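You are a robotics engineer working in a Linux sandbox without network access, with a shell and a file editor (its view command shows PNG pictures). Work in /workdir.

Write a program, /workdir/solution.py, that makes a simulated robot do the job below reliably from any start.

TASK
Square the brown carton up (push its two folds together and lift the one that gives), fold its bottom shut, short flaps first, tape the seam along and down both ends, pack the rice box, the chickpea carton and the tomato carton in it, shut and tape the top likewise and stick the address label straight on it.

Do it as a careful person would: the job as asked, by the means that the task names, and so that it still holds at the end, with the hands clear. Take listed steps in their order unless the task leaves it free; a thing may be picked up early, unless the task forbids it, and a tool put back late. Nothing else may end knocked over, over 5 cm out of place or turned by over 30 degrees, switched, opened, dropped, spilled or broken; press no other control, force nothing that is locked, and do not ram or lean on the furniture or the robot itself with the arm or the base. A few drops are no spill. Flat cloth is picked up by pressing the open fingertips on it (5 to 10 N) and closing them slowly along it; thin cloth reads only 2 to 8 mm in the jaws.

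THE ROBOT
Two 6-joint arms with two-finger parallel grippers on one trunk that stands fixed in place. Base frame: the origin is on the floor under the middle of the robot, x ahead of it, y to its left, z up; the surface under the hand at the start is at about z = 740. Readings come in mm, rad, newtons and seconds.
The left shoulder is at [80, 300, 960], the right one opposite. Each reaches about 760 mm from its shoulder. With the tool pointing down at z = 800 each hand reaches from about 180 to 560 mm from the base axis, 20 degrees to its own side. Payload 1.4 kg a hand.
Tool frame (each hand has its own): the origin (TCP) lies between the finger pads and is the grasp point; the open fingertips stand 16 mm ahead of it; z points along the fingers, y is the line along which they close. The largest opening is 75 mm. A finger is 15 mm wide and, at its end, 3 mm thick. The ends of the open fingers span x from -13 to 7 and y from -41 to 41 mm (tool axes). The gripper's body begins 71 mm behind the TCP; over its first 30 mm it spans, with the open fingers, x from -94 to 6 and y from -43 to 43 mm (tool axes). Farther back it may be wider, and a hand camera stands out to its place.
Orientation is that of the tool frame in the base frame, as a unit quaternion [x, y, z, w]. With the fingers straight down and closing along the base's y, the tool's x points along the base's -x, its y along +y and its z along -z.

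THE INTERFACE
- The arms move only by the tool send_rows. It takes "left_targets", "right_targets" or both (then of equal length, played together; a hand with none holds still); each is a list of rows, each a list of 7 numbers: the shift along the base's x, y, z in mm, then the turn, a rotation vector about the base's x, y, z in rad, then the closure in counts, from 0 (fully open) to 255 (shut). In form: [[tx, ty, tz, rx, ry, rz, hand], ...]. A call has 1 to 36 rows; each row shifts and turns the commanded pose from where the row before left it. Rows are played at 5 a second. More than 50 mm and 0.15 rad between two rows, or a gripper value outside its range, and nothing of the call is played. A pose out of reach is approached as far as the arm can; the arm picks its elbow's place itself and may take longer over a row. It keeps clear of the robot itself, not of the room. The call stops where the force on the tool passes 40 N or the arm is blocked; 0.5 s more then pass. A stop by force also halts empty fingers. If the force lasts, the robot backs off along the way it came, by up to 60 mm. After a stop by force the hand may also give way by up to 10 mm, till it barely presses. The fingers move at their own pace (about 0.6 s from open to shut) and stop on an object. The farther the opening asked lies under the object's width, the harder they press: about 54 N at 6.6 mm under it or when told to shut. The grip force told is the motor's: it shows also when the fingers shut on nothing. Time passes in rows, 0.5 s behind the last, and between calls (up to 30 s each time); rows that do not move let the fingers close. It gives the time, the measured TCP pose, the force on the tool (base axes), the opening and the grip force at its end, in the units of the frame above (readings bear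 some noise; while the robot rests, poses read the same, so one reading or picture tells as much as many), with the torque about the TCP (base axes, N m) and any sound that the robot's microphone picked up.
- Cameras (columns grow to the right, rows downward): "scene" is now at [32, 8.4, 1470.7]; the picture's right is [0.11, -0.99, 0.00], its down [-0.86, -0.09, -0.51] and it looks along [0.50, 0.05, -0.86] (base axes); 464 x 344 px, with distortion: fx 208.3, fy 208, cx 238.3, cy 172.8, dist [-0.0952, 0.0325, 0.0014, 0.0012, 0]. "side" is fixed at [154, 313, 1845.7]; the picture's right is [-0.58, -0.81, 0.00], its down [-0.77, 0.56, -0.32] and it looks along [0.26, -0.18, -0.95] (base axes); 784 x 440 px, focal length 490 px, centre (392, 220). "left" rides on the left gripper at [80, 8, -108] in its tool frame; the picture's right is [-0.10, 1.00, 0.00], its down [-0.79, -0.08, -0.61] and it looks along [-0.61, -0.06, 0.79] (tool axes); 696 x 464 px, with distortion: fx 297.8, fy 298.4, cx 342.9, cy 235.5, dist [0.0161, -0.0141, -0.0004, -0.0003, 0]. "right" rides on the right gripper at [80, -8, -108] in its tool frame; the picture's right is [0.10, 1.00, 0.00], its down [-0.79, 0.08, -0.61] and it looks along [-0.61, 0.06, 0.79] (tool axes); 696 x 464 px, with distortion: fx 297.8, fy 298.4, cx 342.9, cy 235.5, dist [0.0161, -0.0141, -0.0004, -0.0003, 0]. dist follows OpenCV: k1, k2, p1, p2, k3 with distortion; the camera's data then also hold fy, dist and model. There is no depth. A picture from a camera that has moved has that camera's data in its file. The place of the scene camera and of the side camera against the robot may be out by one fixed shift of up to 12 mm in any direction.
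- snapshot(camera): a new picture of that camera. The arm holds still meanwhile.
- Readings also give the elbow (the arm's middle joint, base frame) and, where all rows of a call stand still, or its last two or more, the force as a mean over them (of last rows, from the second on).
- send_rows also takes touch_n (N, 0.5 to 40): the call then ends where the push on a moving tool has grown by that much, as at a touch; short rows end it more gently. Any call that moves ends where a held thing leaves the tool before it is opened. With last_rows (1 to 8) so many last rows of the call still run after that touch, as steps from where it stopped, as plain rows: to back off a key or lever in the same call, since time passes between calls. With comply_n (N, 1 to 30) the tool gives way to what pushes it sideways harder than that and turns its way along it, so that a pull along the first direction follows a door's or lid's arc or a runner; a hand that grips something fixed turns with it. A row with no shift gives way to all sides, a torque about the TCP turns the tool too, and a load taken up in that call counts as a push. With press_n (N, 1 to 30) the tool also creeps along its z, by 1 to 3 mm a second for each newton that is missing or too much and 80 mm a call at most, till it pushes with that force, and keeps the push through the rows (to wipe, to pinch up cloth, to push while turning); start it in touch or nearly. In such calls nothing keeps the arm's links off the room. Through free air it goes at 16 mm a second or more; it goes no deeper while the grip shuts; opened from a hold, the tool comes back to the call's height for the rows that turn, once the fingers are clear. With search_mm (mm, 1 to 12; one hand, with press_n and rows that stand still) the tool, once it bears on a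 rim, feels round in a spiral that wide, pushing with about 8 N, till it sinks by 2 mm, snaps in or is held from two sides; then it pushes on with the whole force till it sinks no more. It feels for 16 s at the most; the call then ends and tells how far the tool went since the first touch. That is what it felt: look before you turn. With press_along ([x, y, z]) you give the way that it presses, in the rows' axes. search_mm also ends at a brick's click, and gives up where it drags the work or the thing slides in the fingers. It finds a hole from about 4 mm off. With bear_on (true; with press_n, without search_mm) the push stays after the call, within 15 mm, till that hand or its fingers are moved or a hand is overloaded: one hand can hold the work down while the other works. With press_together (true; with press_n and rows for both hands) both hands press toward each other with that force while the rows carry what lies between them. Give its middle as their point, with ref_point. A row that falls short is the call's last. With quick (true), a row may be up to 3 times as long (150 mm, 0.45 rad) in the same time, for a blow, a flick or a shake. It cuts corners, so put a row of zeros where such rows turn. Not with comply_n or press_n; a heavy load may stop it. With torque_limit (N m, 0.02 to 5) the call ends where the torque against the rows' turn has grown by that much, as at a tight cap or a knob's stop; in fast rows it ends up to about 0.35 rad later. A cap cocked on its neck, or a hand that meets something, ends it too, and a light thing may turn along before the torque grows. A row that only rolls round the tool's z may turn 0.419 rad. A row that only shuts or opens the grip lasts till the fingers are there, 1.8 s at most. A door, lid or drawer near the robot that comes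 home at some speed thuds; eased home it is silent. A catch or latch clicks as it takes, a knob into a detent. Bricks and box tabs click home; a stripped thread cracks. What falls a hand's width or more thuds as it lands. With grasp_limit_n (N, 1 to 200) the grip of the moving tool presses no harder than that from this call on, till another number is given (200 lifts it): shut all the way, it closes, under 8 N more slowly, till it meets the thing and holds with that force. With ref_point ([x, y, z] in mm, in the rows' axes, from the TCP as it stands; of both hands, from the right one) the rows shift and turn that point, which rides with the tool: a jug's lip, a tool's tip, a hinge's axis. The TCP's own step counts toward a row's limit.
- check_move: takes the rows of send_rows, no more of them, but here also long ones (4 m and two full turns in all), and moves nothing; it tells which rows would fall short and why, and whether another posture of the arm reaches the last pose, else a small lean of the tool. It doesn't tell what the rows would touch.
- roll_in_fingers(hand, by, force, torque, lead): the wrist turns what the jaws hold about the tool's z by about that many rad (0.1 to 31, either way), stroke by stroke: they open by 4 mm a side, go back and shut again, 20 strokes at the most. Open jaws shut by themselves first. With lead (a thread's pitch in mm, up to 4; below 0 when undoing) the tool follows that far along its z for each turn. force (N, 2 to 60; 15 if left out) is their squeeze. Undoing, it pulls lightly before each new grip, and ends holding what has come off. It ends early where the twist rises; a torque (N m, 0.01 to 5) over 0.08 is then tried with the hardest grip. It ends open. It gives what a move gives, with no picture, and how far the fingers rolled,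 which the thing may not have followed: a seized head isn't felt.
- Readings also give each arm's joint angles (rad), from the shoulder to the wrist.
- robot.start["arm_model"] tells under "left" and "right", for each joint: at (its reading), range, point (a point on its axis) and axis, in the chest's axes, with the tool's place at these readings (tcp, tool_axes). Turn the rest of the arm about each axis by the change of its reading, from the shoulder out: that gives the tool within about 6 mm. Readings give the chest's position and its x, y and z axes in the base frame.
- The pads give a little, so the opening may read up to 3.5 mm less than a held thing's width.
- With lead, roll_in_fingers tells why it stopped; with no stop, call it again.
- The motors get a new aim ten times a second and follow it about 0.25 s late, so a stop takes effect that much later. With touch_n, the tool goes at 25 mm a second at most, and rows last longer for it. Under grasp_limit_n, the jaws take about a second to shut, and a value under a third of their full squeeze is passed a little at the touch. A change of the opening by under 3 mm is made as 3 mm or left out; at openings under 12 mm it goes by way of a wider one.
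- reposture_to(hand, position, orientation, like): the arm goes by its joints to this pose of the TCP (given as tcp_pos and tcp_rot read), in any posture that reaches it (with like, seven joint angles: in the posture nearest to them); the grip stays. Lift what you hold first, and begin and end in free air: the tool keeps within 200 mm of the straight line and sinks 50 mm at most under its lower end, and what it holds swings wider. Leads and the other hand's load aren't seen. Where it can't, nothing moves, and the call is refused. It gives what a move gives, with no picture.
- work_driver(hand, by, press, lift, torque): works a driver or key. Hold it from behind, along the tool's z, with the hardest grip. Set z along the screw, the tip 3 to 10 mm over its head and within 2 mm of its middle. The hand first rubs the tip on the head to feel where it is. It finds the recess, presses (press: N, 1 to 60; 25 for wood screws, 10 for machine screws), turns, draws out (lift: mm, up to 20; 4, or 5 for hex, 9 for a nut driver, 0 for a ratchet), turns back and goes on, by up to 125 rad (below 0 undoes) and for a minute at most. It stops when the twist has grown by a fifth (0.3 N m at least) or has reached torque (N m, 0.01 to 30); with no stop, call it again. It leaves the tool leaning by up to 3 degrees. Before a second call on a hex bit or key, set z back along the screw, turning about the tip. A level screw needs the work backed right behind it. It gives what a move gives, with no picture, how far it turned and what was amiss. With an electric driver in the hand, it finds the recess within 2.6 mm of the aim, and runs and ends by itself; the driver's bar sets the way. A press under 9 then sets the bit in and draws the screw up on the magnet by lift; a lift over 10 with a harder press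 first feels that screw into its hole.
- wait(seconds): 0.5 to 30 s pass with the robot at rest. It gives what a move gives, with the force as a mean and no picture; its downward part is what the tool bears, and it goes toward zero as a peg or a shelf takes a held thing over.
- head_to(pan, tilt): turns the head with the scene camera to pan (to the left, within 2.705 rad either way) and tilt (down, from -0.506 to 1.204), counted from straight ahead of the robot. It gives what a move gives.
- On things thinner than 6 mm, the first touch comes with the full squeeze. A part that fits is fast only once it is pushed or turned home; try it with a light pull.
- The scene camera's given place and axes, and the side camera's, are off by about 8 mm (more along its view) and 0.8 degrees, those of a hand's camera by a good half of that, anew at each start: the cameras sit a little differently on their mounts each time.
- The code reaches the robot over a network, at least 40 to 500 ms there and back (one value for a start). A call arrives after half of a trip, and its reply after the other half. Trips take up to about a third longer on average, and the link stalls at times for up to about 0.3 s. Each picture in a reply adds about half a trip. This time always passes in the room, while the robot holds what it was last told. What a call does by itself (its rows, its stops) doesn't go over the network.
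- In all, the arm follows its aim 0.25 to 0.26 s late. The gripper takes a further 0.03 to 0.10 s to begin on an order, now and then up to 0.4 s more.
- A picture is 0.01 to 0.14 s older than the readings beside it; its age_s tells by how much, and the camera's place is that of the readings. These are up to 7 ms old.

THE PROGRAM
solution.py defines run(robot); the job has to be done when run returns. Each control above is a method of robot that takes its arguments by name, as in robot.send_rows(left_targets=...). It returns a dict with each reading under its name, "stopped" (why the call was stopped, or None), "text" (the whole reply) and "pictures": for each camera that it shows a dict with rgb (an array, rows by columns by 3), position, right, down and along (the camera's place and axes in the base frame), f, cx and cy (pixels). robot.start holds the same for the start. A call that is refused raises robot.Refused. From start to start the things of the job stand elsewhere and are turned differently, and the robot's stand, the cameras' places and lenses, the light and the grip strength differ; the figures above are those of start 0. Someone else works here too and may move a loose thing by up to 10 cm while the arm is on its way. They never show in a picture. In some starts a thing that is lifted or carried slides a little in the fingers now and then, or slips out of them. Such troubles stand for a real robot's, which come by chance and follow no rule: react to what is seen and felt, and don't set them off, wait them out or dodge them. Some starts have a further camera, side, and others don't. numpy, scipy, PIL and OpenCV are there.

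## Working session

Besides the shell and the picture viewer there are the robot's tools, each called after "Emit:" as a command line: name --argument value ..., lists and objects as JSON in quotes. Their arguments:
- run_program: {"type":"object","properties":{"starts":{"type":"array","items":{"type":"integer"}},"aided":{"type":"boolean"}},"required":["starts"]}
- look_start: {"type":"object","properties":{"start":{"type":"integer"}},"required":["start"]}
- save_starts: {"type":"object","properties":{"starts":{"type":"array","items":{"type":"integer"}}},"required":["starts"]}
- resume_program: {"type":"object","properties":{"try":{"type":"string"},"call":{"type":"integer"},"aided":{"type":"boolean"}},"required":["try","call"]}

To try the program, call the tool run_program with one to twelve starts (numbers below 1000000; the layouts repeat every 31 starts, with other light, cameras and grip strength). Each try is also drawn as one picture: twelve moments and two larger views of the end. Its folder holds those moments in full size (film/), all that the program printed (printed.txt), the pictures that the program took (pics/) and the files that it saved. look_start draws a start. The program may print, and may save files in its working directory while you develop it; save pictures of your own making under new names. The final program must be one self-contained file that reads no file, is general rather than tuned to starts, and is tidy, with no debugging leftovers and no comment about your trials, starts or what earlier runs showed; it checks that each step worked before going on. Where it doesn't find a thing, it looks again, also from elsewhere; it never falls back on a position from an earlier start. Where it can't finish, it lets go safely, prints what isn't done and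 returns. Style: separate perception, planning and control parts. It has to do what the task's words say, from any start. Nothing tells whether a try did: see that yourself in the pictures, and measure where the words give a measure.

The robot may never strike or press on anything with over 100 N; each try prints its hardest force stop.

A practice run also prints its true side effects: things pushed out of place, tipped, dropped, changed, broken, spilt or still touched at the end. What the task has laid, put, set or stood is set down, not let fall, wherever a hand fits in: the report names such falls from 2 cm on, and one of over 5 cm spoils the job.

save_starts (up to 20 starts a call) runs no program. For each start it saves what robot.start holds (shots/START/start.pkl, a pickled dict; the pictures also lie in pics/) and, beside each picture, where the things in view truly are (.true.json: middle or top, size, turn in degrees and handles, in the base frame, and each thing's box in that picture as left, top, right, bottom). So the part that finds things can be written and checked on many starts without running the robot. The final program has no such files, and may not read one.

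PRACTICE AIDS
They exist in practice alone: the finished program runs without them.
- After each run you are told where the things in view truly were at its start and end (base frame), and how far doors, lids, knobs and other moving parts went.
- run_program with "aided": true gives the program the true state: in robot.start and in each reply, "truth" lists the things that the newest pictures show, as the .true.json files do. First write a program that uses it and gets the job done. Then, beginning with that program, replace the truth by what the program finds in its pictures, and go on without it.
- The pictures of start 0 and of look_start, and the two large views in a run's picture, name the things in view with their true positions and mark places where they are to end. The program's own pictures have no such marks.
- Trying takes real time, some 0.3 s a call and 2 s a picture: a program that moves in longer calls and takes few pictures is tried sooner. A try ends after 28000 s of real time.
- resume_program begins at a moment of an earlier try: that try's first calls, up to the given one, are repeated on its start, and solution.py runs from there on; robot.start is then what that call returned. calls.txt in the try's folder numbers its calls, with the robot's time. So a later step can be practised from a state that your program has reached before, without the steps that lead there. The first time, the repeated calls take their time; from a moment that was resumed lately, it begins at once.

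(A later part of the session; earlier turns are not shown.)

```bash
cd /workdir; sed -n 1,290p src/15_plans.py
```

```text
# ---------------------------------------------------------------- planning: grasps, places and paths

def fitness(hand, poses, opening, boxes, held=NOTHING):
    """1 for poses well within reach and clear of the boxes, 0 or less for those that are not."""
    margin = reach(hand, poses) / 0.2
    if margin <= 0:
        return margin
    return min(1.0, margin, clearance(spheres_at(hand, poses, opening, held), boxes) / 25)


class Plan:
    """fit: the lowest score among the choices made; the plan can be played if that is above zero.
    A plan for the carton has paths for both hands, which begin in free air with the fingers at its opening."""
    fit, opening = 1.0, 0.0

    def choose(self, candidates, score):
        top, choice = max(((score(c), c) for c in candidates), key=lambda pair: pair[0])
        self.fit = min(self.fit, top)
        return choice

    def checked(self):
        print('    plan', type(self).__name__, round(self.fit, 2))  # DEV
        if self.fit <= 0:
            raise Failure("no way found for " + type(self).__name__.lower())
        return self


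def fittest(plans, enough=0.7):
    """The first plan that fits well, or else the best."""
    tried = []
    for plan in plans:
        if plan.fit >= enough:
            return plan
        tried.append(plan)
    return max(tried, key=lambda plan: plan.fit)


def between(start, goal, k):
    """The carton on its way from one rest to another."""
    return start.but(xy=start.centre + (goal.centre - start.centre) * k, psi=start.psi + (goal.psi - start.psi) * k,
                     tip=start.tip + (goal.tip - start.tip) * k)


def leaning(hand, point, lean):
    """A tool orientation that points down, leaning away from the arm's shoulder."""
    return turn(EZ, heading(point - ARM[hand].base)) @ turn(EY, -lean) @ frame(-EZ, EY)


def along_seam(hand, carton, tilt, lean):
    """A tool that comes from its own end of the carton, tilted from upright, with the camera outward."""
    outward = carton.left * SIDE[hand]
    return turn(carton.left, -lean) @ frame_zx(-EZ - outward * np.tan(np.radians(tilt)), outward)


def pressed(pose, force):
    """A waypoint at which the fingertips push down."""
    return pose[0], pose[1], [(-EZ * force, TIP)]


# ---- things in one hand

def grasp_from_above(point, lean, yaw=0):
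    """A tool pose in a lying thing's frame that closes across the thing's y; with no yaw the camera is towards -x."""
    return np.array(point, float), turn(EZ, yaw) @ turn(EY, -lean) @ frame(-EZ, EY)


TAPING_GRASP = grasp_from_above((-45, -17, -5), 0, 180)


def grasps_of(room, name):
    if name == GUN:
        return [grasp_from_above((-80, -17, -3), lean) for lean in (10, 20, 30)]
    return [grasp_from_above((0, 0, room.sizes[name][2] / 2 - 8), lean, yaw) for lean in (5, 15, 25, 35) for yaw in (0, 180)]


def grasp_fitness(room, name, pose, grasp):
    tool = compose(pose, grasp)
    others = room.boxes(name, "table") if room.carton_in_way else room.boxes(name, "table", "carton")
    return fitness(HAND_FOR[name], [tool, raised(tool, 60)], 75, others)


class Taking(Plan):
    def __init__(self, room, name, grasp):
        self.grasp, self.fit = grasp, grasp_fitness(room, name, room.poses[name], grasp)


class Moving(Plan):
    """A grasp that serves both where a thing is and where it is to go."""

    def __init__(self, room, name, place):
        self.place = place
        self.grasp = self.choose(grasps_of(room, name), lambda g: min(
            grasp_fitness(room, name, pose, g) for pose in (room.poses[name], place)))


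def working_grasps(room, name):
    """The grasps by which a thing can do its part."""
    if name == GUN:
        return [TAPING_GRASP]
    upright = room.imagined(Carton((450, 0), 90, tip=270, shut=1, short=Carton.SPREAD))
    return [option[1] for option in Packing.options(upright, name) if option[0] > 0.65]


def parking(room, name, keep_clear, for_now=False):
    """The move to the nearest place that is clear of some spheres and where a working grasp is easy, or for now any."""
    now, hand, working = room.poses[name], HAND_FOR[name], working_grasps(room, name)
    others = room.boxes(name, "table")
    taking = max(grasp_fitness(room, name, now, grasp) for grasp in grasps_of(room, name))
    places = [(vec(x, SIDE[hand] * y, now[0][2]), turn(EZ, yaw)) for x in range(280, 660, 20) for y in range(240, 740, 20)
              for yaw in range(-180, 180, 15)]
    places.sort(key=lambda p: np.linalg.norm(p[0] - now[0]) + 30 * np.linalg.norm(p[1] - now[1]))
    for least, wanted in [(0.7, working), (0.3, working)] + [(0.3, grasps_of(room, name))] * for_now:
        for place in places:
            parts = [part.moved(place) for part in room.parts(name)]
            if parts[len(parts) // 2].corners()[:, 0].min() < room.edge + 10:
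                continue
            grasps = [g for g in wanted if reach(hand, [compose(place, g)]) > 0.2 * least]
            if not grasps or clearance(keep_clear, parts) < 25 or clearance(room.spheres(name, place), others) < 35:
                continue
            if any(grasp_fitness(room, name, place, g) > least for g in grasps):
                plan = Moving(room, name, place)
                if plan.fit > min(least, taking) / 2:
                    return plan
    raise Failure("no free place for the " + name)


# ---- opening the carton

class Dragging(Plan):
    """Two fingertips pressed on the flat carton slide it over the table."""

    def __init__(self, room, goal):
        way = [between(room.carton, goal, k) for k in np.linspace(0, 1, 6)]
        boxes, self.paths = room.boxes("table", "carton"), {}
        for hand, spots in (("left", (70, 95, 40)), ("right", (-240, -265, -200))):
            def path(choice):
                points = [c.point(choice[0], -choice[1], TABLE + 12) for c in way]
                poses = [tool_at(leaning(hand, p, choice[2]), p) for p in points]
                return [raised(poses[0], 50)] + poses + [raised(poses[-1], 60)]

            self.paths[hand] = path(self.choose(itertools.product(spots, (0, 20, 35), (5, 12, 20)),
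                                                lambda c: fitness(hand, path(c), 0, boxes) - c[2] / 200))


class Squaring(Plan):
    """Fingertip paths that raise the flat carton: the left tip at the fold that stays down, the right at the other."""
    OUTSIDE, BEYOND = 28.0, 133.0

    def __init__(self, room):
        self.carton = room.carton
        boxes = room.boxes(GUN, "table", "carton", *ITEMS)

        def score(hand, **choice):
            vars(self).update(choice)
            return fitness(hand, self.sweep(hand), 0, boxes)

        self.lean = self.choose((15, 20, 8), lambda c: score("left", lean=c))
        self.swing = self.choose(range(0, 60, 5), lambda c: score("right", swing=c))
        self.paths = {hand: self.sweep(hand) for hand in HANDS}

    def tool(self, hand, tilt):
        c = self.carton
        R = turn(c.ahead, -SIDE[hand] * tilt)
        R = R @ turn(c.left, -self.lean) if hand == "left" else turn(EZ, -self.swing) @ R
        return R @ frame(-EZ, c.left)

    def spoke(self, angle):
        """The direction of the end walls when the carton is open by that angle."""
        return EZ * np.sin(np.radians(angle)) - self.carton.left * np.cos(np.radians(angle))

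    def fold(self, hand, angle):
        c = self.carton
        low = c.point(c.LENGTH / 2, 0, TABLE)
        return low if hand == "left" else low - c.left * c.LENGTH + self.spoke(angle) * c.WIDTH + EZ * c.BOARD

    def at(self, hand, angle):
        tilts = (36, 36, 45, 45) if hand == "left" else (45, 55, 55, 45)
        return tool_at(self.tool(hand, np.interp(angle, (0, 30, 90, 120), tilts)), self.fold(hand, angle))

    def outside(self, hand):
        """Where a fingertip comes down to the table."""
        point = self.fold(hand, 0) + self.carton.left * SIDE[hand] * self.OUTSIDE
        return tool_at(self.at(hand, 0)[1], vec(point[0], point[1], TABLE))

    def squeezing(self, hand, drift, angle, force):
        """A waypoint at which the fingertips push the folds together. drift: where the fold was felt, less where it was seen."""
        line = unit(self.fold("left", angle) - self.fold("right", angle))
        p, R = self.at(hand, angle)
        if hand == "left":
            return p + drift, R, [(-line * vec(1, 1, 0) * force - EZ * (2 + 0.15 * force), TIP)]
        return p + drift - EZ * min(angle, 6), R, [(line * force, TIP)]

    def span(self, angle):
        return np.linalg.norm(self.fold("left", angle) - self.fold("right", angle))

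    def bending(self, drift, angle, force, back=0.0):
        """A waypoint at which the right fingertips alone bend the walls past square, so that they stay square."""
        p, R = self.at("right", angle)
        return p + drift + self.spoke(angle) * back, R, [(-(self.spoke(angle) + EZ) / 2 * force, TIP)]

    def sweep(self, hand):
        return [raised(self.outside(hand), 60), self.outside(hand)] + \
               [self.at(hand, a) for a in (0, 30, 60, 90) + (() if hand == "left" else (self.BEYOND,))]


# ---- the carton between both hands

class Clamping(Plan):
    """A way of holding the carton between both hands by its end walls, and the poses of the line between them."""
    OUTSIDE, LIFT = 26.0, 14.0

    @property
    def paths(self):
        return {hand: [self.at(hand, self.ends[0], gap) for gap in (self.OUTSIDE + 12, 8)] for hand in HANDS}

    def at(self, hand, pose, outside=0.0):
        return compose(pose, tool_at(self.tools[hand], EX * SIDE[hand] * (Carton.END + outside)))

    def sweep(self, hand):
        return [self.at(hand, pose) for pose in self.way[::3]] + [self.at(hand, end, self.OUTSIDE) for end in self.ends]

    def follow(self, start, goal, spot, steps):
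        """The way of a spot of the carton's frame."""
        cartons = [between(start, goal, k) for k in np.linspace(0, 1, steps)]
        poses = [(c.centre + c.axes @ spot, turn(EZ, c.psi) @ turn(EX, c.tip - start.tip)) for c in cartons]
        self.ends, self.way = (poses[0], poses[-1]), [raised(pose, self.LIFT) for pose in poses]

    def tumble(self, start, goal, spot, steps):
        """The way of a spot from which the carton swings a quarter turn; it comes down rolling over its lowest edge."""
        corners = start.local.corners() * vec(0, 1, 1)
        edge = corners[np.argmin(corners @ between(start, goal, 0.5).axes[2])]
        first, last = (c.centre + c.axes @ edge for c in (start, goal))
        shares, poses = np.linspace(0, 1, steps), []
        for k in shares:
            c = between(start, goal, k)
            poses.append((first + (last - first) * min(1, 2 * k) + c.axes @ (spot - edge),
                          turn(EZ, c.psi) @ turn(EX, min(110 * k, 75))))
        self.ends = poses[0], poses[-1]
        self.way = [raised(pose, np.interp(k, (0, 0.35, 0.6, 1), (14, 24, 6, 4))) for k, pose in zip(shares, poses)]


class Standing(Clamping):
    """Open fingers keep the carton square while they stand it bottom up."""
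    opening, force, SPLAY = 60.0, 10.0, 14.0

    def __init__(self, room, goal):
        start, boxes, self.tools = room.carton, room.boxes("carton", GUN, *ITEMS), {}
        self.goal = goal

        def score(choice):
            back = turn(EX, choice[0]) @ EZ
            self.follow(start, goal, EZ * choice[1], 19)
            for h in HANDS:
                self.tools[h] = frame_zx(-SIDE[h] * EX + back * np.tan(np.radians(self.SPLAY)), -back)
            return min(fitness(h, self.sweep(h), self.opening, boxes) for h in HANDS) - choice[1] / 400

        score(self.choose(itertools.product(range(85, 125, 5), (0, 20, 40)), score))


class Carrying(Clamping):
    """Closed fingertips carry the braced carton. They hold it where it hangs the way it is to be set down."""
    SPOTS = {(90, 180): (-8, -62), (180, 270): (-36, 0), (90, 90): (10, 0), (180, 180): (-13, -30), (270, 270): (-10, 0)}

    def __init__(self, room, goal):
        start, boxes, self.tools = room.carton, room.boxes("carton"), {}
        self.goal, self.force = goal, 10.0 if start.tip == 270 and (start.folded or start.shut == 2) else 6.0
        spot = vec(0, *self.SPOTS[start.tip, goal.tip])
        if start.tip == goal.tip:
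            self.follow(start, goal, spot, 10)
        else:
            self.tumble(start, goal, spot, 22)
        for hand in HANDS:
            def score(lean):
                self.tools[hand] = turn(EX, -lean) @ frame(-EZ - EX * SIDE[hand] * np.tan(np.radians(50)), EX)
                return fitness(hand, self.sweep(hand), 0, boxes) - abs(lean - 30) / 1000

            score(self.choose(range(0, 110, 10), score))


class Workplace(Plan):
    """A place where the flat carton can be squared and stood up, and the spheres that have to be free for that."""
    PLACES = [((x, y), psi) for y, psi in ((0, 90), (25, 95), (55, 100), (-20, 90)) for x in (472, 455, 440, 420, 400, 380)]
    ZONE = Box((480, -70, TABLE + 22), (300, 540, 44)).spheres()  # stays free for the squared carton

    def __init__(self, room, xy, psi):
        self.flat = Carton(xy, psi, flat=True)
        side = self.flat.but(flat=False)
        self.standing = side.but(xy=(min(xy[0], max(435, room.edge + 92)), xy[1]), tip=90)
```

```bash
cd /workdir; sed -n 291,540p src/15_plans.py; cat src/20_control.py
```

```text
        plans = Squaring(room.imagined(self.flat)), Standing(room.imagined(side), self.standing)
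        lane = np.vstack([between(room.carton, self.flat, k).box.spheres() for k in (0, 0.5, 1)])
        feeder = [part.moved(room.poses[FEEDER]) for part in FEEDER_PARTS]
        self.fit = min(plans[0].fit, plans[1].fit, Creasing(room.imagined(self.standing), (-22, 90, 174)).fit,
                       clearance(lane, feeder) / 15 + 0.5, (xy[0] - room.edge - 70) / 20)
        sweeps = {hand: spheres_at(hand, plans[0].sweep(hand) + plans[1].sweep(hand), 30).reshape(-1, 4) for hand in HANDS}
        self.keep_clear = np.vstack([self.ZONE, lane, *sweeps.values()])


class Turning(Plan):
    """Where the carton stands bottom up, lies on its side and stands upright when it is turned over in two quarters."""
    PLACES = [(x, y) for y in (0, -30, -60, -90) for x in (500, 480, 460, 440, 520, 540)]

    def __init__(self, room, xy):
        x, y = xy
        self.first = room.carton.but(xy=(max(x - 45, room.edge + 80), y), psi=90, tip=90)
        self.side = self.first.but(xy=xy, tip=180)
        self.upright = self.first.but(xy=(x - 50, y), tip=270)
        self.fit = (x - room.edge - 140) / 20
        for start, goal in ((self.first, self.side), (self.side.but(xy=(x + 15, y)), self.upright), (room.carton, self.first)):
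            if self.fit > 0:
                self.fit = min(self.fit, Carrying(room.imagined(start), goal).fit)


# ---- flaps

def short_flap_path(hand, carton, angles, across=0.0):
    """A closed fingertip takes a short flap through these angles."""
    return [tool_at(along_seam(hand, carton, np.interp(angle, (40, 100, 145, 175), (60, 40, 22, 4)), 10 - across / 5),
                    carton.on_short_flap(SIDE[hand], angle, across, 60)) for angle in angles]


class Creasing(Plan):
    """Closed fingertips fold both short flaps in, from the first angle to the last."""

    def __init__(self, room, angles, right_across=0.0):
        self.paths = {"left": short_flap_path("left", room.carton, angles),
                      "right": short_flap_path("right", room.carton, angles, right_across)}
        self.fit = min(fitness(hand, self.paths[hand], 0, room.boxes("carton")) for hand in HANDS)


class Spreading(Plan):
    """Closed fingertips bend both short flaps outward."""

    def __init__(self, room):
        c, self.carton, self.paths = room.carton, room.carton, {}
        for hand in HANDS:
            R = turn(c.ahead, -SIDE[hand] * 12) @ turn(c.left, -18) @ frame(-EZ, c.left)
            poses = [tool_at(R, c.on_short_flap(SIDE[hand], angle, 0, 62)) for angle in np.linspace(30, -80, 8)]
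            self.paths[hand] = [raised(poses[0], 55)] + poses
        self.fit = min(fitness(hand, self.paths[hand], 0, room.boxes("carton")) for hand in HANDS)


class Folding(Plan):
    """The right fingertips draw the far long flap shut and the left ones push the near one, one after the other.
    A flap is stiffer than the carton's hold on the table, so the other hand has to steady the carton meanwhile."""
    ANGLES, OUT, FORCE = (0, 18, 36, 54, 72, 90), {"left": 66.0, "right": 59.0}, 4.2

    def __init__(self, room, along, holding=None):
        """holding: where the right hand holds a short flap down while the left one begins."""
        self.room, self.carton, self.along = room, room.carton, along
        self.holding = holding and spheres_at("right", [holding], 0)
        self.why = {}  # DEV

        def together(pair):
            fit = min(pair[0][0], pair[1][0])
            return fit if fit <= 0 else min(fit, gap_between(pair[0][2][[1, 5, 7], None], pair[1][2][[1, 5, 7]]).min() / 50)

        pair = self.choose(itertools.product(*(self.options(hand) for hand in HANDS)), together)
        self.paths = {hand: option[1][:2] for hand, option in zip(HANDS, pair)}
        self.arcs = {hand: [pose + ([(self.push(hand, a), TIP)],) for a, pose in zip(self.ANGLES, option[1][2:])]
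                     for hand, option in zip(HANDS, pair)}

    def push(self, hand, angle):
        return (self.carton.ahead * SIDE[hand] * np.cos(np.radians(angle)) - EZ * np.sin(np.radians(angle))) * self.FORCE

    def backstop(self):
        """Waypoints at which the left fingertips on the near wall take up the pull of the right ones."""
        pose = tool_at(self.arcs["left"][0][1], self.carton.point(self.along, -Carton.WIDTH / 2 - 10, self.carton.rim - 12))
        return [pose + ([(-self.push("right", a) * vec(0.7, 0.7, 0), TIP)],) for a in self.ANGLES]

    def options(self, hand):
        choices = itertools.product((-20, 0, 20, 40, 55), (35, 45, 55, 65), (-90, -45, 0, 45, 90))
        return sorted((self.option(hand, *choice) for choice in choices), key=lambda option: -option[0])[:12]

    def option(self, hand, swing, lean, roll):
        """Score, poses and spheres of a path: two poses that lead in, the flap's angles and a way off."""
        c, away = self.room.carton, -SIDE[hand]
        points = [c.on_long_flap(away, a, self.along, self.OUT[hand] - 5 * (a / 90) * (away < 0)) for a in self.ANGLES]
        R = turn(EZ, away * swing) @ leaning(hand, points[0], lean) @ turn(EZ, roll)
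        lead = [c.ahead * 40 + EZ * 45, c.ahead * 40] if away > 0 else [-c.ahead * 40, -c.ahead * 22]
        poses = [tool_at(R, p) for p in [points[0] + d for d in lead] + points + [points[-1] + EZ * 75]]
        margin = reach(hand, poses) / 0.35
        if margin <= 0:
            return margin, poses, None
        s = spheres_at(hand, poses, 0)
        gaps = [clearance(s[:2], [c.long_flap(away, 0)]) * 2, clearance(s, self.room.boxes("carton")),
                clearance(s[:, 2 * len(FINGER):], [c.body()]), clearance(s[2], [c.long_flap(away, 25)]) * 2 + 12]
        if hand == ("right" if self.holding is None else "left"):
            gaps.append(clearance(s[2:-1], [c.long_flap(-away, 0)]) + 8)
        if hand == "left" and self.holding is not None:
            gaps.append(gap_between(s[:5], self.holding).min() / 2)
        self.why[hand, swing, lean, roll] = np.append(margin, np.array(gaps) / 25).round(2)  # DEV
        return min(1.0, margin, min(gaps) / 25), poses, s


# ---- packing

class Packing(Plan):
    """An item's way over a spread short flap and down to its place near the right end, where the left flap misses it."""
    PLACES = {RICE: (1, 0), CHICKPEA: (-1, 0), TOMATO: (0, 42)}  # the side of the carton, and the height of what lies below
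    ALONG, ACROSS, TILT = -33.0, 42.0, 13.0

    def __init__(self, room, name):
        _, self.grasp, *self.choice = self.choose(
            self.options(room, name), lambda o: min(o[0], grasp_fitness(room, name, room.poses[name], o[1])))

    @classmethod
    def options(cls, room, name):
        """For each grasp: its score in the carton, the grasp, the same with the item's ends not told apart, and a pitch."""
        for lean, back in itertools.product((8, 14, 20, 26), (-15, 0, 12)):
            grasp = grasp_from_above((-back, 0, room.sizes[name][2] / 2 - 6), lean)
            fit, pitch = max((cls.inside(room, name, grasp, pitch) - pitch / 1000, pitch) for pitch in (0, 10, 20, 30))
            yield from ((fit, turned(grasp, yaw), grasp, pitch) for yaw in (0, 180))

    @classmethod
    def way(cls, room, name, grasp, pitch):
        """The tool's poses; near a wall the item tilts so that the hand stays clear."""
        c, side, (away, floor) = room.carton, SIDE[HAND_FOR[name]], cls.PLACES[name]
        poses, over = [], 180 - floor
        for along, across, height, nose in ((side * 190, 0, over, pitch), (side * 50, 0, over - 15, pitch),
                                            (cls.ALONG, 0.5, 70, pitch / 2), (cls.ALONG, 1, 45, 0), (cls.ALONG, 1, 0, 0)):
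            R = turn(c.left, -cls.TILT * across * away) @ turn(EZ, heading(-side * c.left)) @ turn(EY, -nose)
            low = np.min(room.parts(name)[0].corners() @ R[2])
            poses.append(compose((c.point(along, across * away * cls.ACROSS, TABLE + 2 * c.BOARD + floor + height - low), R), grasp))
        return poses

    @classmethod
    def inside(cls, room, name, grasp, pitch):
        hand, way = HAND_FOR[name], cls.way(room, name, grasp, pitch)
        spheres, shell = spheres_at(hand, way, 56), room.carton.shell()
        gaps = clearance(spheres[:3], shell), clearance(spheres[3:], shell[1:3] + shell[4:])
        return min(1.0, reach(hand, way) / 0.25, min(gaps) / 15)


def turned(pose, yaw):
    return compose((np.zeros(3), turn(EZ, yaw)), pose)


# ---- tape and label

class Taping(Plan):
    """The gun's roller goes up the right wall, along the seam and down the left wall; the left hand steadies the carton."""
    WALL, TAIL, FIRST_NOSE = Carton.END + ROLLER_RADIUS, 55.0, -18.0
    PLACES = [((462, -112), 95.5), ((480, -100), 98), ((490, -90), 100)]
    ROLLER_IN_TOOL = compose(inverse(TAPING_GRASP), (ROLLER, np.eye(3)))[0]

    def __init__(self, room):
        self.room, self.carton = room, room.carton
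        self.offset = vec(-4, 0, 10)  # where the readings put the roller less where it is: along, across, up
        self.gun = room.spheres(GUN, inverse(TAPING_GRASP))
        self.beside = (-self.WALL - 75, TABLE + ROLLER_RADIUS - self.carton.rim, self.FIRST_NOSE)
        self.level, self.hold = self.beyond_gun()
        self.stops = [(-40, 0), (-40, 58), (25, 58), (70, (58 + self.level) / 2), (Carton.END - 14, self.level)]  # along, nose
        first = [self.at(-self.WALL - 20, height, self.FIRST_NOSE) for height in (-self.TAIL, 25)]
        top = [self.at(along, ROLLER_RADIUS, nose) for along, nose in self.stops]
        self.fit = min(self.fit, fitness("right", first + top, 24, room.boxes("carton", GUN), self.gun),
                       reach("right", [self.at(*self.beside)]) / 0.2,
                       reach("left", [self.on_seam(80, 56), self.on_seam(0, 40)]) / 0.2)

    def at(self, along, height, nose, press=(0, 0)):
        """A waypoint by the roller's place, the nose's angle from straight down, and the push to the left and down."""
        c = self.carton
        u = -EZ * np.cos(np.radians(nose)) - c.left * np.sin(np.radians(nose))
        R = np.column_stack([u, np.cross(-c.ahead, u), -c.ahead])
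        gun = tool_at(R, c.point(*(vec(along, 0, c.rim + height) + self.offset)), ROLLER)
        return compose(gun, TAPING_GRASP) + ([(c.left * press[0] - EZ * press[1], self.ROLLER_IN_TOOL)],)

    def roller(self, tool):
        """Where the roller is at a pose of the tool: along, across, up."""
        return self.carton.offsets(tool[0] + tool[1] @ self.ROLLER_IN_TOOL) - self.offset

    def on_seam(self, height, tilt):
        """The open left fingers, one on each long flap."""
        c = self.carton
        return tool_at(along_seam("left", c, tilt, 0), c.point(50, 0, c.rim + height))

    def beyond_gun(self):
        """The nose's angle at the last corner, and the left fingertips on the far flap with the arm passing over the gun."""
        c, guns = self.carton, {}
        for level in (100, 94, 88, 82, 76):
            last = [self.at(Carton.END - 10, 25, level), self.at(self.WALL + 10, -10, level - 4),
                    self.at(self.WALL + 10, -self.TAIL, level - 16)]
            guns[level] = (spheres_at("right", last, 24, self.gun),
                           fitness("right", last, 24, self.room.boxes("carton", GUN), self.gun))

        def pose(along, swing, lean, roll):
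            point = c.point(along, 55, c.rim)
            return tool_at(turn(EZ, swing) @ leaning("left", point, lean) @ turn(EZ, roll), point)

        def score(choice):
            (gun, fit), hold = guns[choice[0]], pose(*choice[1:])
            fit = min(fit, reach("left", [hold, raised(hold, 35)]) / 0.25)
            if fit <= 0:
                return fit
            s = spheres_at("left", [hold], 0)[0]
            return min(fit, clearance(s[2 * len(FINGER):], [c.body()]) / 20, (gap_between(s, gun).min() - 10) / 45)

        choice = self.choose(itertools.product(guns, (-40, -10, 20), (-20, 0), (25, 32, 39, 46), (45, 90)), score)
        self.choice = choice  # DEV
        return choice[0], pose(*choice[1:])


class Labelling(Plan):
    """The left hand pinches the label's free end and lays it on the near half of the top; the right one presses it down."""
    ACROSS, PITCH, DEPTH = -36.0, 30.0, 15.0

    def __init__(self, room):
        self.carton = room.carton
        self.aim_at(room.carton)

        def score(choice):
            self.pitch, self.roll = choice
            taking = [self.taking(room.poses[FEEDER], *at) for at in ((0, 0), (0, 70), (60, 30))]
            return min(fitness("left", taking, 30, room.boxes(FEEDER)),
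                       fitness("left", [self.laying(5), self.laying(90)], 0, room.boxes("carton"))) - self.pitch / 300

        score(self.choose(itertools.product((10, 20, 30, 40), (1, -1)), score))

    def aim_at(self, carton):
        self.place = carton.point(0, self.ACROSS, carton.rim), turn(EZ, heading(-carton.ahead))

    def pinch(self, pitch):
        """The left tool in the label's frame."""
        return tool_at(turn(EX, -pitch) @ frame(EY, EZ * self.roll), EY * (self.DEPTH - LABEL[1] / 2))

    def taking(self, label, back=0.0, height=0.0):
        p, R = compose(label, self.pinch(self.pitch))
        return p - label[1][:, 1] * back + EZ * height, R

    def laying(self, height, back=0.0):
        p, R = compose(self.place, self.pinch(self.PITCH))
        return p + EZ * height + self.carton.left * back, R

    def pressing(self, along, across):
        c = self.carton
        return tool_at(along_seam("right", c, 30, 10), c.point(along, self.ACROSS + across, c.rim))


REST = {h: (vec(230, SIDE[h] * 520, 990), turn(EZ, SIDE[h] * 50) @ frame(vec(0.3, 0, -1), EY)) for h in HANDS}


# ---------------------------------------------------------------- control

class Hands:
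    """Plays paths on both arms. A waypoint is a pose, with a list of (force, tool point) if the tool is to push."""

    def __init__(self, robot, room):
        self.robot, self.room = robot, room
        self.read = robot.start
        self.aim = {h: self.pose(h) for h in HANDS}
        self.goal = dict(self.aim)
        self.closure = {h: 0 for h in HANDS}
        self.weight = {h: [] for h in HANDS}
        self.held = {h: NOTHING for h in HANDS}

    def load(self, hand, spheres=NOTHING, weight=()):
        """Tells what a hand holds: its spheres and its (force, point) in the tool frame."""
        self.held[hand], self.weight[hand] = spheres, list(weight)

    def pose(self, hand):
        return (np.array(self.read[hand + "_tcp_pos"], float),
                Rot.from_quat(self.read[hand + "_tcp_rot"]).as_matrix())

    def tip(self, hand):
        return compose(self.pose(hand), (TIP, np.eye(3)))[0]

    def force(self, hand):
        return np.array(self.read[hand + "_ft_force"], float)

    def opening(self, hand):
        return float(self.read[hand + "_opening"])

    def heard(self):
        """The sounds of the last call."""
        return " ".join(line[6:] for line in self.read["text"].splitlines() if line.startswith("heard"))

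    def set_opening(self, hand, mm):
        """The opening that the next rows of this hand ask for."""
        self.closure[hand] = int(np.clip(round(255 * (1 - mm / 75.0)), 0, 255))

    def command(self, hand, waypoint):
        return ARM[hand].pushing(*waypoint[:2], self.weight[hand] + (waypoint[2] if len(waypoint) > 2 else []))

    def rows(self, paths, speed, spin):
        """Rows for each hand; the hands pass their waypoints together."""
        rows = {h: [] for h in paths}
        at = {h: self.aim[h] for h in paths}
        for k in range(max(len(p) for p in paths.values())):
            steps = {}
            for h, path in paths.items():
                p, R = self.command(h, path[min(k, len(path) - 1)])
                steps[h] = np.concatenate([p - at[h][0], rotvec(R @ at[h][1].T)])
                at[h] = p, R
            n = max(max(np.linalg.norm(s[:3]) / min(speed / 5, 48), np.linalg.norm(s[3:]) / min(spin / 5, 0.145))
                    for s in steps.values())
            n = max(1, int(np.ceil(n - 1e-6)))
            for h, s in steps.items():
                rows[h] += [s / n] * n
        return rows

    def send(self, rows, **options):
        """One call of the robot. True if all rows were played."""
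        self.read = self.robot.send_rows(**options, **{
            h + "_targets": [[float(x) for x in row] + [self.closure[h]] for row in r] for h, r in rows.items()})
        ended = bool(self.read["stopped"]) or "out of reach" in self.read["text"]
        for h, r in rows.items():
            if ended or "press_n" in options:
                self.aim[h] = self.goal[h] = self.pose(h)
            else:
                for row in r:
                    self.aim[h] = self.aim[h][0] + row[:3], Rot.from_rotvec(row[3:]).as_matrix() @ self.aim[h][1]
        self.trace(rows)  # DEV
        for h in HANDS:
            if len(self.held[h]) and (self.opening(h) < 12 or "left the tool" in self.read["text"]):
                self.load(h)
                raise Dropped("the %s hand lost what it held" % h)
        return not ended

    def play(self, paths, speed=200.0, spin=0.7, rest=0, **options):
        """Moves the hands through their waypoints. True if they went all the way."""
        rows = {h: r + [np.zeros(6)] * rest for h, r in self.rows(paths, speed, spin).items()}
        self.goal.update({h: path[-1][:2] for h, path in paths.items()})
        return all(self.send({h: r[first:first + 36] for h, r in rows.items()}, **options)
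                   for first in range(0, len(next(iter(rows.values()))), 36))

    def carry(self, poses, force):
        """Both hands press on what is between them and take it through these poses, one to a row."""
        rows = [np.concatenate([b[0] - a[0], rotvec(b[1] @ a[1].T)]) for a, b in zip(poses, poses[1:])]
        middle = poses[0][0] - self.pose("right")[0]
        return self.send({h: rows for h in HANDS}, press_n=force, press_together=True, ref_point=middle.tolist())

    def go(self, hand, *waypoints, **options):
        return self.play({hand: list(waypoints)}, **options)

    def shift(self, hand, d, **options):
        return self.go(hand, (self.goal[hand][0] + d, self.goal[hand][1]), **options)

    def bear(self, hand, pose, force):
        """Presses the fingertips down on what lies at about that pose, whatever its height."""
        for _ in range(2):
            self.go(hand, pressed(pose, force), speed=60, rest=1)
            pose = raised(pose, self.tip(hand)[2] - (pose[0] + pose[1] @ TIP)[2])

    def grip(self, hand, mm, rest=3, **options):
        """Opens or shuts the fingers where they are; gives the opening."""
        self.set_opening(hand, mm)
        self.send({hand: [np.zeros(6)] * (rest + 1)}, **options)
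        return self.opening(hand)

    def settle(self, *hands):
        """In free air: lets the next rows make up what the tool lies off its goal."""
        for h in hands:
            self.aim[h] = self.command(h, self.pose(h))

    def trim(self, hand, normal):
        """In touch: lets the next rows make up what the tool lies off its goal, but for the way along the normal."""
        (p, R), (aim_p, aim_R), (goal_p, goal_R) = self.pose(hand), self.aim[hand], self.goal[hand]
        off = p - goal_p
        self.aim[hand] = aim_p + off - normal * (off @ normal), R @ goal_R.T @ aim_R

    def spheres(self, hand):
        return spheres_at(hand, [self.pose(hand)], self.opening(hand), self.held[hand])[0]

    def move(self, hand, pose, *without):
        """Takes a hand to a pose on a path that is clear of the room, but for the named things."""
        other = HANDS[hand == "left"]
        opening = max(self.opening(hand), 75 * (1 - self.closure[hand] / 255))
        for _ in range(2):
            q = route(hand, ARM[hand].joints(self.pose(hand)), ARM[hand].joints(pose), opening, self.held[hand],
                      self.room.boxes(*without), self.spheres(other))
            if q is None:
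                raise Failure("no free way for the %s hand" % hand)
            through = self.play({hand: thinned(list(zip(*ARM[hand].place(q[:-1]))) + [pose])}, speed=240.0)
            self.settle(hand)
            if through or np.linalg.norm(self.pose(hand)[0] - pose[0]) < 12:
                self.goal[hand] = pose
                return
        raise Failure("the %s hand was held up on its way" % hand)

    def picture(self, camera):
        reply = self.robot.snapshot(camera=camera)
        self.seen(camera, reply)  # DEV
        return reply["pictures"][camera]


def thinned(poses):
    """Leaves out poses that are less than a row apart."""
    kept = [poses[0]]
    for pose, after in zip(poses[1:], poses[2:]):
        if np.linalg.norm(after[0] - kept[-1][0]) > 46 or np.linalg.norm(rotvec(after[1] @ kept[-1][1].T)) > 0.135:
            kept.append(pose)
    return kept + poses[1:][-1:]
```

```bash
cd /workdir; sed -n 1,290p src/30_job.py
```

```text
# ---------------------------------------------------------------- control: the steps of the job

class Job:
    """Each step looks first at what is there, so that it can be tried again."""

    def __init__(self, robot):
        self.room = Room()
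        self.hands = Hands(robot, self.room)
        self.eyes = Eyes(self.hands, self.room)
        self.holding = {}  # hand: the thing's name, the grasp and where the thing was taken
        self.in_hand = set()  # the items that have been on their way into the carton
        self.gun_home = self.workplace = self.turning = None

    def steps(self):
        return [("find the things", self.survey),
                ("make room", self.make_room),
                ("square the carton", self.square),
                ("stand it bottom up", self.stand),
                ("fold the short bottom flaps", self.fold_short),
                ("fold the long bottom flaps", self.fold_long),
                ("tape the bottom", self.tape),
                ("turn the carton over", self.turn_over),
                ("spread the short top flaps", self.spread),
                *[("pack the " + name, lambda name=name: self.pack(name)) for name in ITEMS],
                ("shut the top", self.shut_top),
                ("tape the top", self.tape),
                ("stick the label on", self.label),
                ("put the tape gun back", self.return_gun)]

    def persist(self, step, tries=3):
        for left in reversed(range(tries)):
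            try:
                return step()
            except (Failure, self.hands.robot.Refused) as failure:
                print('!!!', repr(failure))  # DEV
                if not left:
                    raise
                self.let_go()

    def let_go(self):
        """Puts back what the hands hold, takes them away, and looks for what fell from them."""
        H = self.hands
        for hand in HANDS:
            p, R = H.pose(hand)
            if np.linalg.norm(p - REST[hand][0]) > 30:
                H.go(hand, (p - R[:, 2] * 20 + EZ * 35, R), speed=80)
                H.settle(hand)
        for hand in HANDS:
            if len(H.held[hand]):
                with contextlib.suppress(Dropped):
                    self.put(hand, self.holding[hand][2])
        self.rest(*HANDS)
        while self.holding:
            name, _, self.room.poses[name] = self.holding.popitem()[1]
            with contextlib.suppress(Failure):
                self.eyes.find(name)

    def rest(self, *hands):
        for hand in hands:
            if np.linalg.norm(self.hands.pose(hand)[0] - REST[hand][0]) > 30:
                self.hands.settle(hand)
                self.hands.move(hand, REST[hand])

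    def survey(self):
        for hand in HANDS:
            if hand not in self.eyes.mounts:
                self.eyes.check_hand(hand)
        self.rest(*HANDS)
        self.eyes.survey()

    # ---- things in one hand

    def reach_for(self, name, planner):
        """Brings the hand over a thing, looking twice on the way. Gives the plan and the tool's pose for the grasp."""
        H, hand = self.hands, HAND_FOR[name]
        H.set_opening(hand, 60 if name == GUN else 75)
        for _ in range(3):
            plan = planner().checked()
            H.move(hand, raised(compose(self.room.poses[name], plan.grasp), 75))
            seen = self.eyes.close_up(hand, name)
            if seen is not None:
                H.go(hand, raised(compose(seen, plan.grasp), 48), speed=120, rest=1)
                H.settle(hand)
                seen = self.eyes.close_up(hand, name)
            if seen is not None:
                return plan, compose(seen, plan.grasp)
            self.rest(hand)
            self.eyes.find(name)
        raise Failure("the %s is not under the hand" % name)

    def pick(self, name, planner):
        """Takes a thing by the grasp of a plan, which is made anew if the thing is not where it was. Gives the plan."""
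        H, room, hand = self.hands, self.room, HAND_FOR[name]
        plan, tool = self.reach_for(name, planner)
        reached = H.go(hand, raised(tool, 35), tool, speed=80, rest=1)
        width = H.grip(hand, 0, rest=4, grasp_limit_n=200 if name == GUN else 20) if reached else 0
        if name in ITEMS and abs(width + 1 - room.sizes[name][2]) < 5:
            room.lay_on_side(name)
        elif abs(width + 1 - 2 * room.parts(name)[0].half[1]) < 7:
            if name == GUN and self.gun_home is None:
                self.gun_home = room.poses[GUN]
            self.holding[hand] = name, plan.grasp, room.poses.pop(name)
            p, R = inverse(plan.grasp)
            H.load(hand, room.spheres(name, (p, R)), [(EZ * GUN_WEIGHT, p + R @ GUN_MASS_CENTRE) if name == GUN else (EZ * 2.5, p)])
            H.go(hand, raised(tool, 70), speed=120)
            return plan
        H.grip(hand, 75)
        H.go(hand, raised(tool, 75))
        raise Failure("the %s is not in the fingers as it should be" % name)

    def set_down(self, hand, tool, opening):
        """Lowers what the hand holds till it rests, and opens."""
        H = self.hands
        H.go(hand, raised(tool, 12), speed=120, rest=1)
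        H.settle(hand)
        H.go(hand, raised(tool, -22), touch_n=4)
        print('   rests', H.pose(hand)[0][2] - tool[0][2])  # DEV
        H.load(hand)
        H.set_opening(hand, opening)
        H.go(hand, H.pose(hand), rest=3)
        del self.holding[hand]

    def put(self, hand, place):
        H, (name, grasp, _) = self.hands, self.holding[hand]
        tool = compose(place, grasp)
        H.move(hand, raised(tool, 65))
        self.set_down(hand, tool, 60 if name == GUN else 75)
        self.room.poses[name] = place
        H.go(hand, raised(tool, 75), speed=150)
        H.settle(hand)

    def relocate(self, name, planner):
        self.put(HAND_FOR[name], self.pick(name, planner).place)
        self.rest(HAND_FOR[name])
        self.eyes.find(name)

    def clear_away(self, name, keep_clear):
        room = self.room
        if clearance(keep_clear, [part.moved(room.poses[name]) for part in room.parts(name)]) < 12:
            self.relocate(name, lambda: parking(room, name, keep_clear, for_now=True))

    def make_room(self):
        room = self.room
        self.workplace = fittest((Workplace(room, *place) for place in Workplace.PLACES), 0.5).checked()
        print('   workplace', np.append(self.workplace.flat.centre[:2], self.workplace.flat.psi))  # DEV
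        keep_clear = self.workplace.keep_clear
        self.clear_away(CHICKPEA, keep_clear)
        self.clear_away(RICE, keep_clear)
        try:
            for_gun = parking(room, GUN, keep_clear).place
        except Failure:
            for_gun = parking(room.imagined(room.carton, TOMATO), GUN, keep_clear, for_now=True).place
        self.clear_away(TOMATO, np.vstack([keep_clear, room.spheres(GUN, for_gun) + vec(0, 0, 0, 20)]))
        self.clear_away(GUN, keep_clear)

    def ready(self, name):
        """Looks for a thing and, if it cannot be taken there as it is needed, lays it where it can."""
        room = self.room
        self.eyes.find(name)
        if max(grasp_fitness(room, name, room.poses[name], grasp) for grasp in working_grasps(room, name)) < 0.15:
            self.relocate(name, lambda: parking(room, name, Workplace.ZONE))

    def return_gun(self):
        room = self.room
        for shift in range(0, 200, 20):
            place = room.carton.but(xy=room.carton.centre + EY * shift, psi=90 if shift else room.carton.psi)
            if clearance(room.spheres(GUN, self.gun_home), place.parts()) > 35:
                break
        self.bring(place)
        self.rest(*HANDS)
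        self.eyes.find(GUN)
        self.relocate(GUN, lambda: Moving(room, GUN, self.gun_home))
        if np.linalg.norm(room.poses[GUN][0] - self.gun_home[0]) > 30:
            raise Failure("the tape gun is not back in its place")

    # ---- the carton

    def confirm(self, *states):
        """Finds the carton, with the arms out of the way if need be; it has to be in the first of these states."""
        if self.eyes.find_carton(*states) != 0:
            self.rest(*HANDS)
            found = self.eyes.find_carton(*states)
            if found != 0:
                raise Failure("the carton is not to be seen" if found is None else "the carton has not followed")

    def approach(self, planner):
        """Takes the hands to where a plan for the carton begins; plans anew if the carton is not where it was."""
        H = self.hands
        for tried in range(3):
            plan = planner().checked()
            for hand in HANDS:
                H.set_opening(hand, plan.opening)
                H.move(hand, plan.paths[hand][0])
            if tried == 2 or not self.eyes.carton_moved():
                return plan
            self.rest(*HANDS)
            self.confirm()

    def touch_down(self, hand, pose):
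        """Brings a fingertip down on what lies at that pose; gives how much higher its readings are there."""
        H = self.hands
        H.go(hand, raised(pose, 20), speed=120, rest=1)
        H.settle(hand)
        H.go(hand, raised(pose, -22), touch_n=4)
        return H.pose(hand)[0][2] - pose[0][2]

    def drag(self, goal):
        H = self.hands
        paths = self.approach(lambda: Dragging(self.room, goal)).paths
        level = {h: self.touch_down(h, paths[h][1]) for h in HANDS}
        print('   level', level)  # DEV
        H.play({h: [pressed(raised(pose, level[h]), 6) for pose in paths[h][1:-1]] for h in HANDS}, speed=60, rest=1)
        H.play({h: paths[h][-1:] for h in HANDS}, speed=120)
        H.settle(*HANDS)
        self.confirm(between(self.room.carton, goal, 0.8))

    def square(self):
        H, room = self.hands, self.room
        if not room.carton.flat:
            return
        self.confirm()
        for _ in range(3):
            if room.carton.distance(self.workplace.flat) > 25:
                self.drag(self.workplace.flat)
        plan = self.approach(lambda: Squaring(room))
        left = plan.carton.left
        H.set_opening("right", 5)
        level = self.touch_down("left", plan.outside("left"))
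        H.bear("left", raised(plan.outside("left"), level), 3)
        level = self.touch_down("right", plan.outside("right"))
        H.go("right", raised(plan.outside("right"), level + 2.5))
        H.shift("right", left * (2 * plan.OUTSIDE + 30), touch_n=4)
        drift = {h: H.tip(h) - plan.fold(h, 0) for h in HANDS}
        print('   drift', drift, level, 'span', np.linalg.norm(H.tip('left') - H.tip('right')))  # DEV

        def squeeze(*steps, **options):
            H.play({h: [plan.squeezing(h, drift[h], *step) for step in steps] for h in HANDS}, **options)
            print('   span %.1f of %.1f' % (np.linalg.norm(H.tip("left") - H.tip("right")), plan.span(steps[-1][0])))  # DEV
            if steps[-1][0] < 30 and np.linalg.norm(H.tip("left") - H.tip("right")) < plan.span(steps[-1][0]) - 18:
                raise Failure("a fingertip slipped over its fold")

        for step in ((3, 6), (8, 10), (13, 14), (18, 19)):
            squeeze(step, speed=40, rest=1)
        squeeze((20, 6), (30, 5), (45, 5), speed=70)
        squeeze((60, 4), (75, 4), (90, 4), speed=70)
        H.go("right", plan.bending(drift["right"], 90, 7), speed=30)
        p, R = H.pose("left")
        H.go("left", (p + EZ * 8, R), (p + left * 40 + EZ * 60, R), speed=120)
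        opened = room.carton = plan.carton.but(flat=False, xy=plan.carton.centre + left * (drift["left"] @ left))
        self.rest("left")
        H.go("right", *[plan.bending(drift["right"], *step) for step in ((100, 7), (110, 6), (120, 5), (plan.BEYOND, 4))],
             speed=60, rest=2)
        H.go("right", *[plan.bending(drift["right"], *step) for step in ((120, 4), (110, 4), (100, 3), (97, 0, 15))], speed=60)
        H.shift("right", EZ * 30 - left * 60, speed=100)
        H.settle("right")
        self.confirm(opened, plan.carton)

    def transfer(self, planner):
        """Clamps the carton between the hands and takes it to the plan's goal."""
        H, plan = self.hands, self.approach(planner)
        start, end = plan.ends
        H.play(plan.paths, speed=60)
        H.carry([start] * 8 + [raised(start, 7)] + plan.way + [raised(end, k) for k in (4, 0, -2, -4)], plan.force)
        H.play({h: [plan.at(h, raised(end, -4), 6), plan.at(h, end, plan.OUTSIDE + 12)] for h in HANDS}, speed=40)
        H.settle(*HANDS)
        self.confirm(plan.goal, *[self.room.carton] * (plan.goal.tip != self.room.carton.tip))

    def bring(self, goal, within=22.0):
        for _ in range(2):
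            if self.room.carton.distance(goal) > within:
                self.transfer(lambda: Carrying(self.room, goal))

    def bring_for(self, planner, places, enough):
        """Leaves the carton where it is if a plan fits there, or else brings it to the first place where one does."""
        room = self.room
        cartons = [room.carton] + [room.carton.but(xy=xy, psi=psi) for xy, psi in places if xy[0] > room.edge + 65]
        self.bring(fittest((planner(room.imagined(carton)) for carton in cartons), enough).carton)

    def stand(self):
        if self.room.carton.tip == 0:
            self.transfer(lambda: Standing(self.room, self.workplace.standing))

    def turn_over(self):
        room = self.room
        if room.carton.tip == 90:
            self.turning = fittest((Turning(room, xy) for xy in Turning.PLACES), 0.55).checked()
            self.bring(self.turning.first, 30)
            self.transfer(lambda: Carrying(room, self.turning.side))
```

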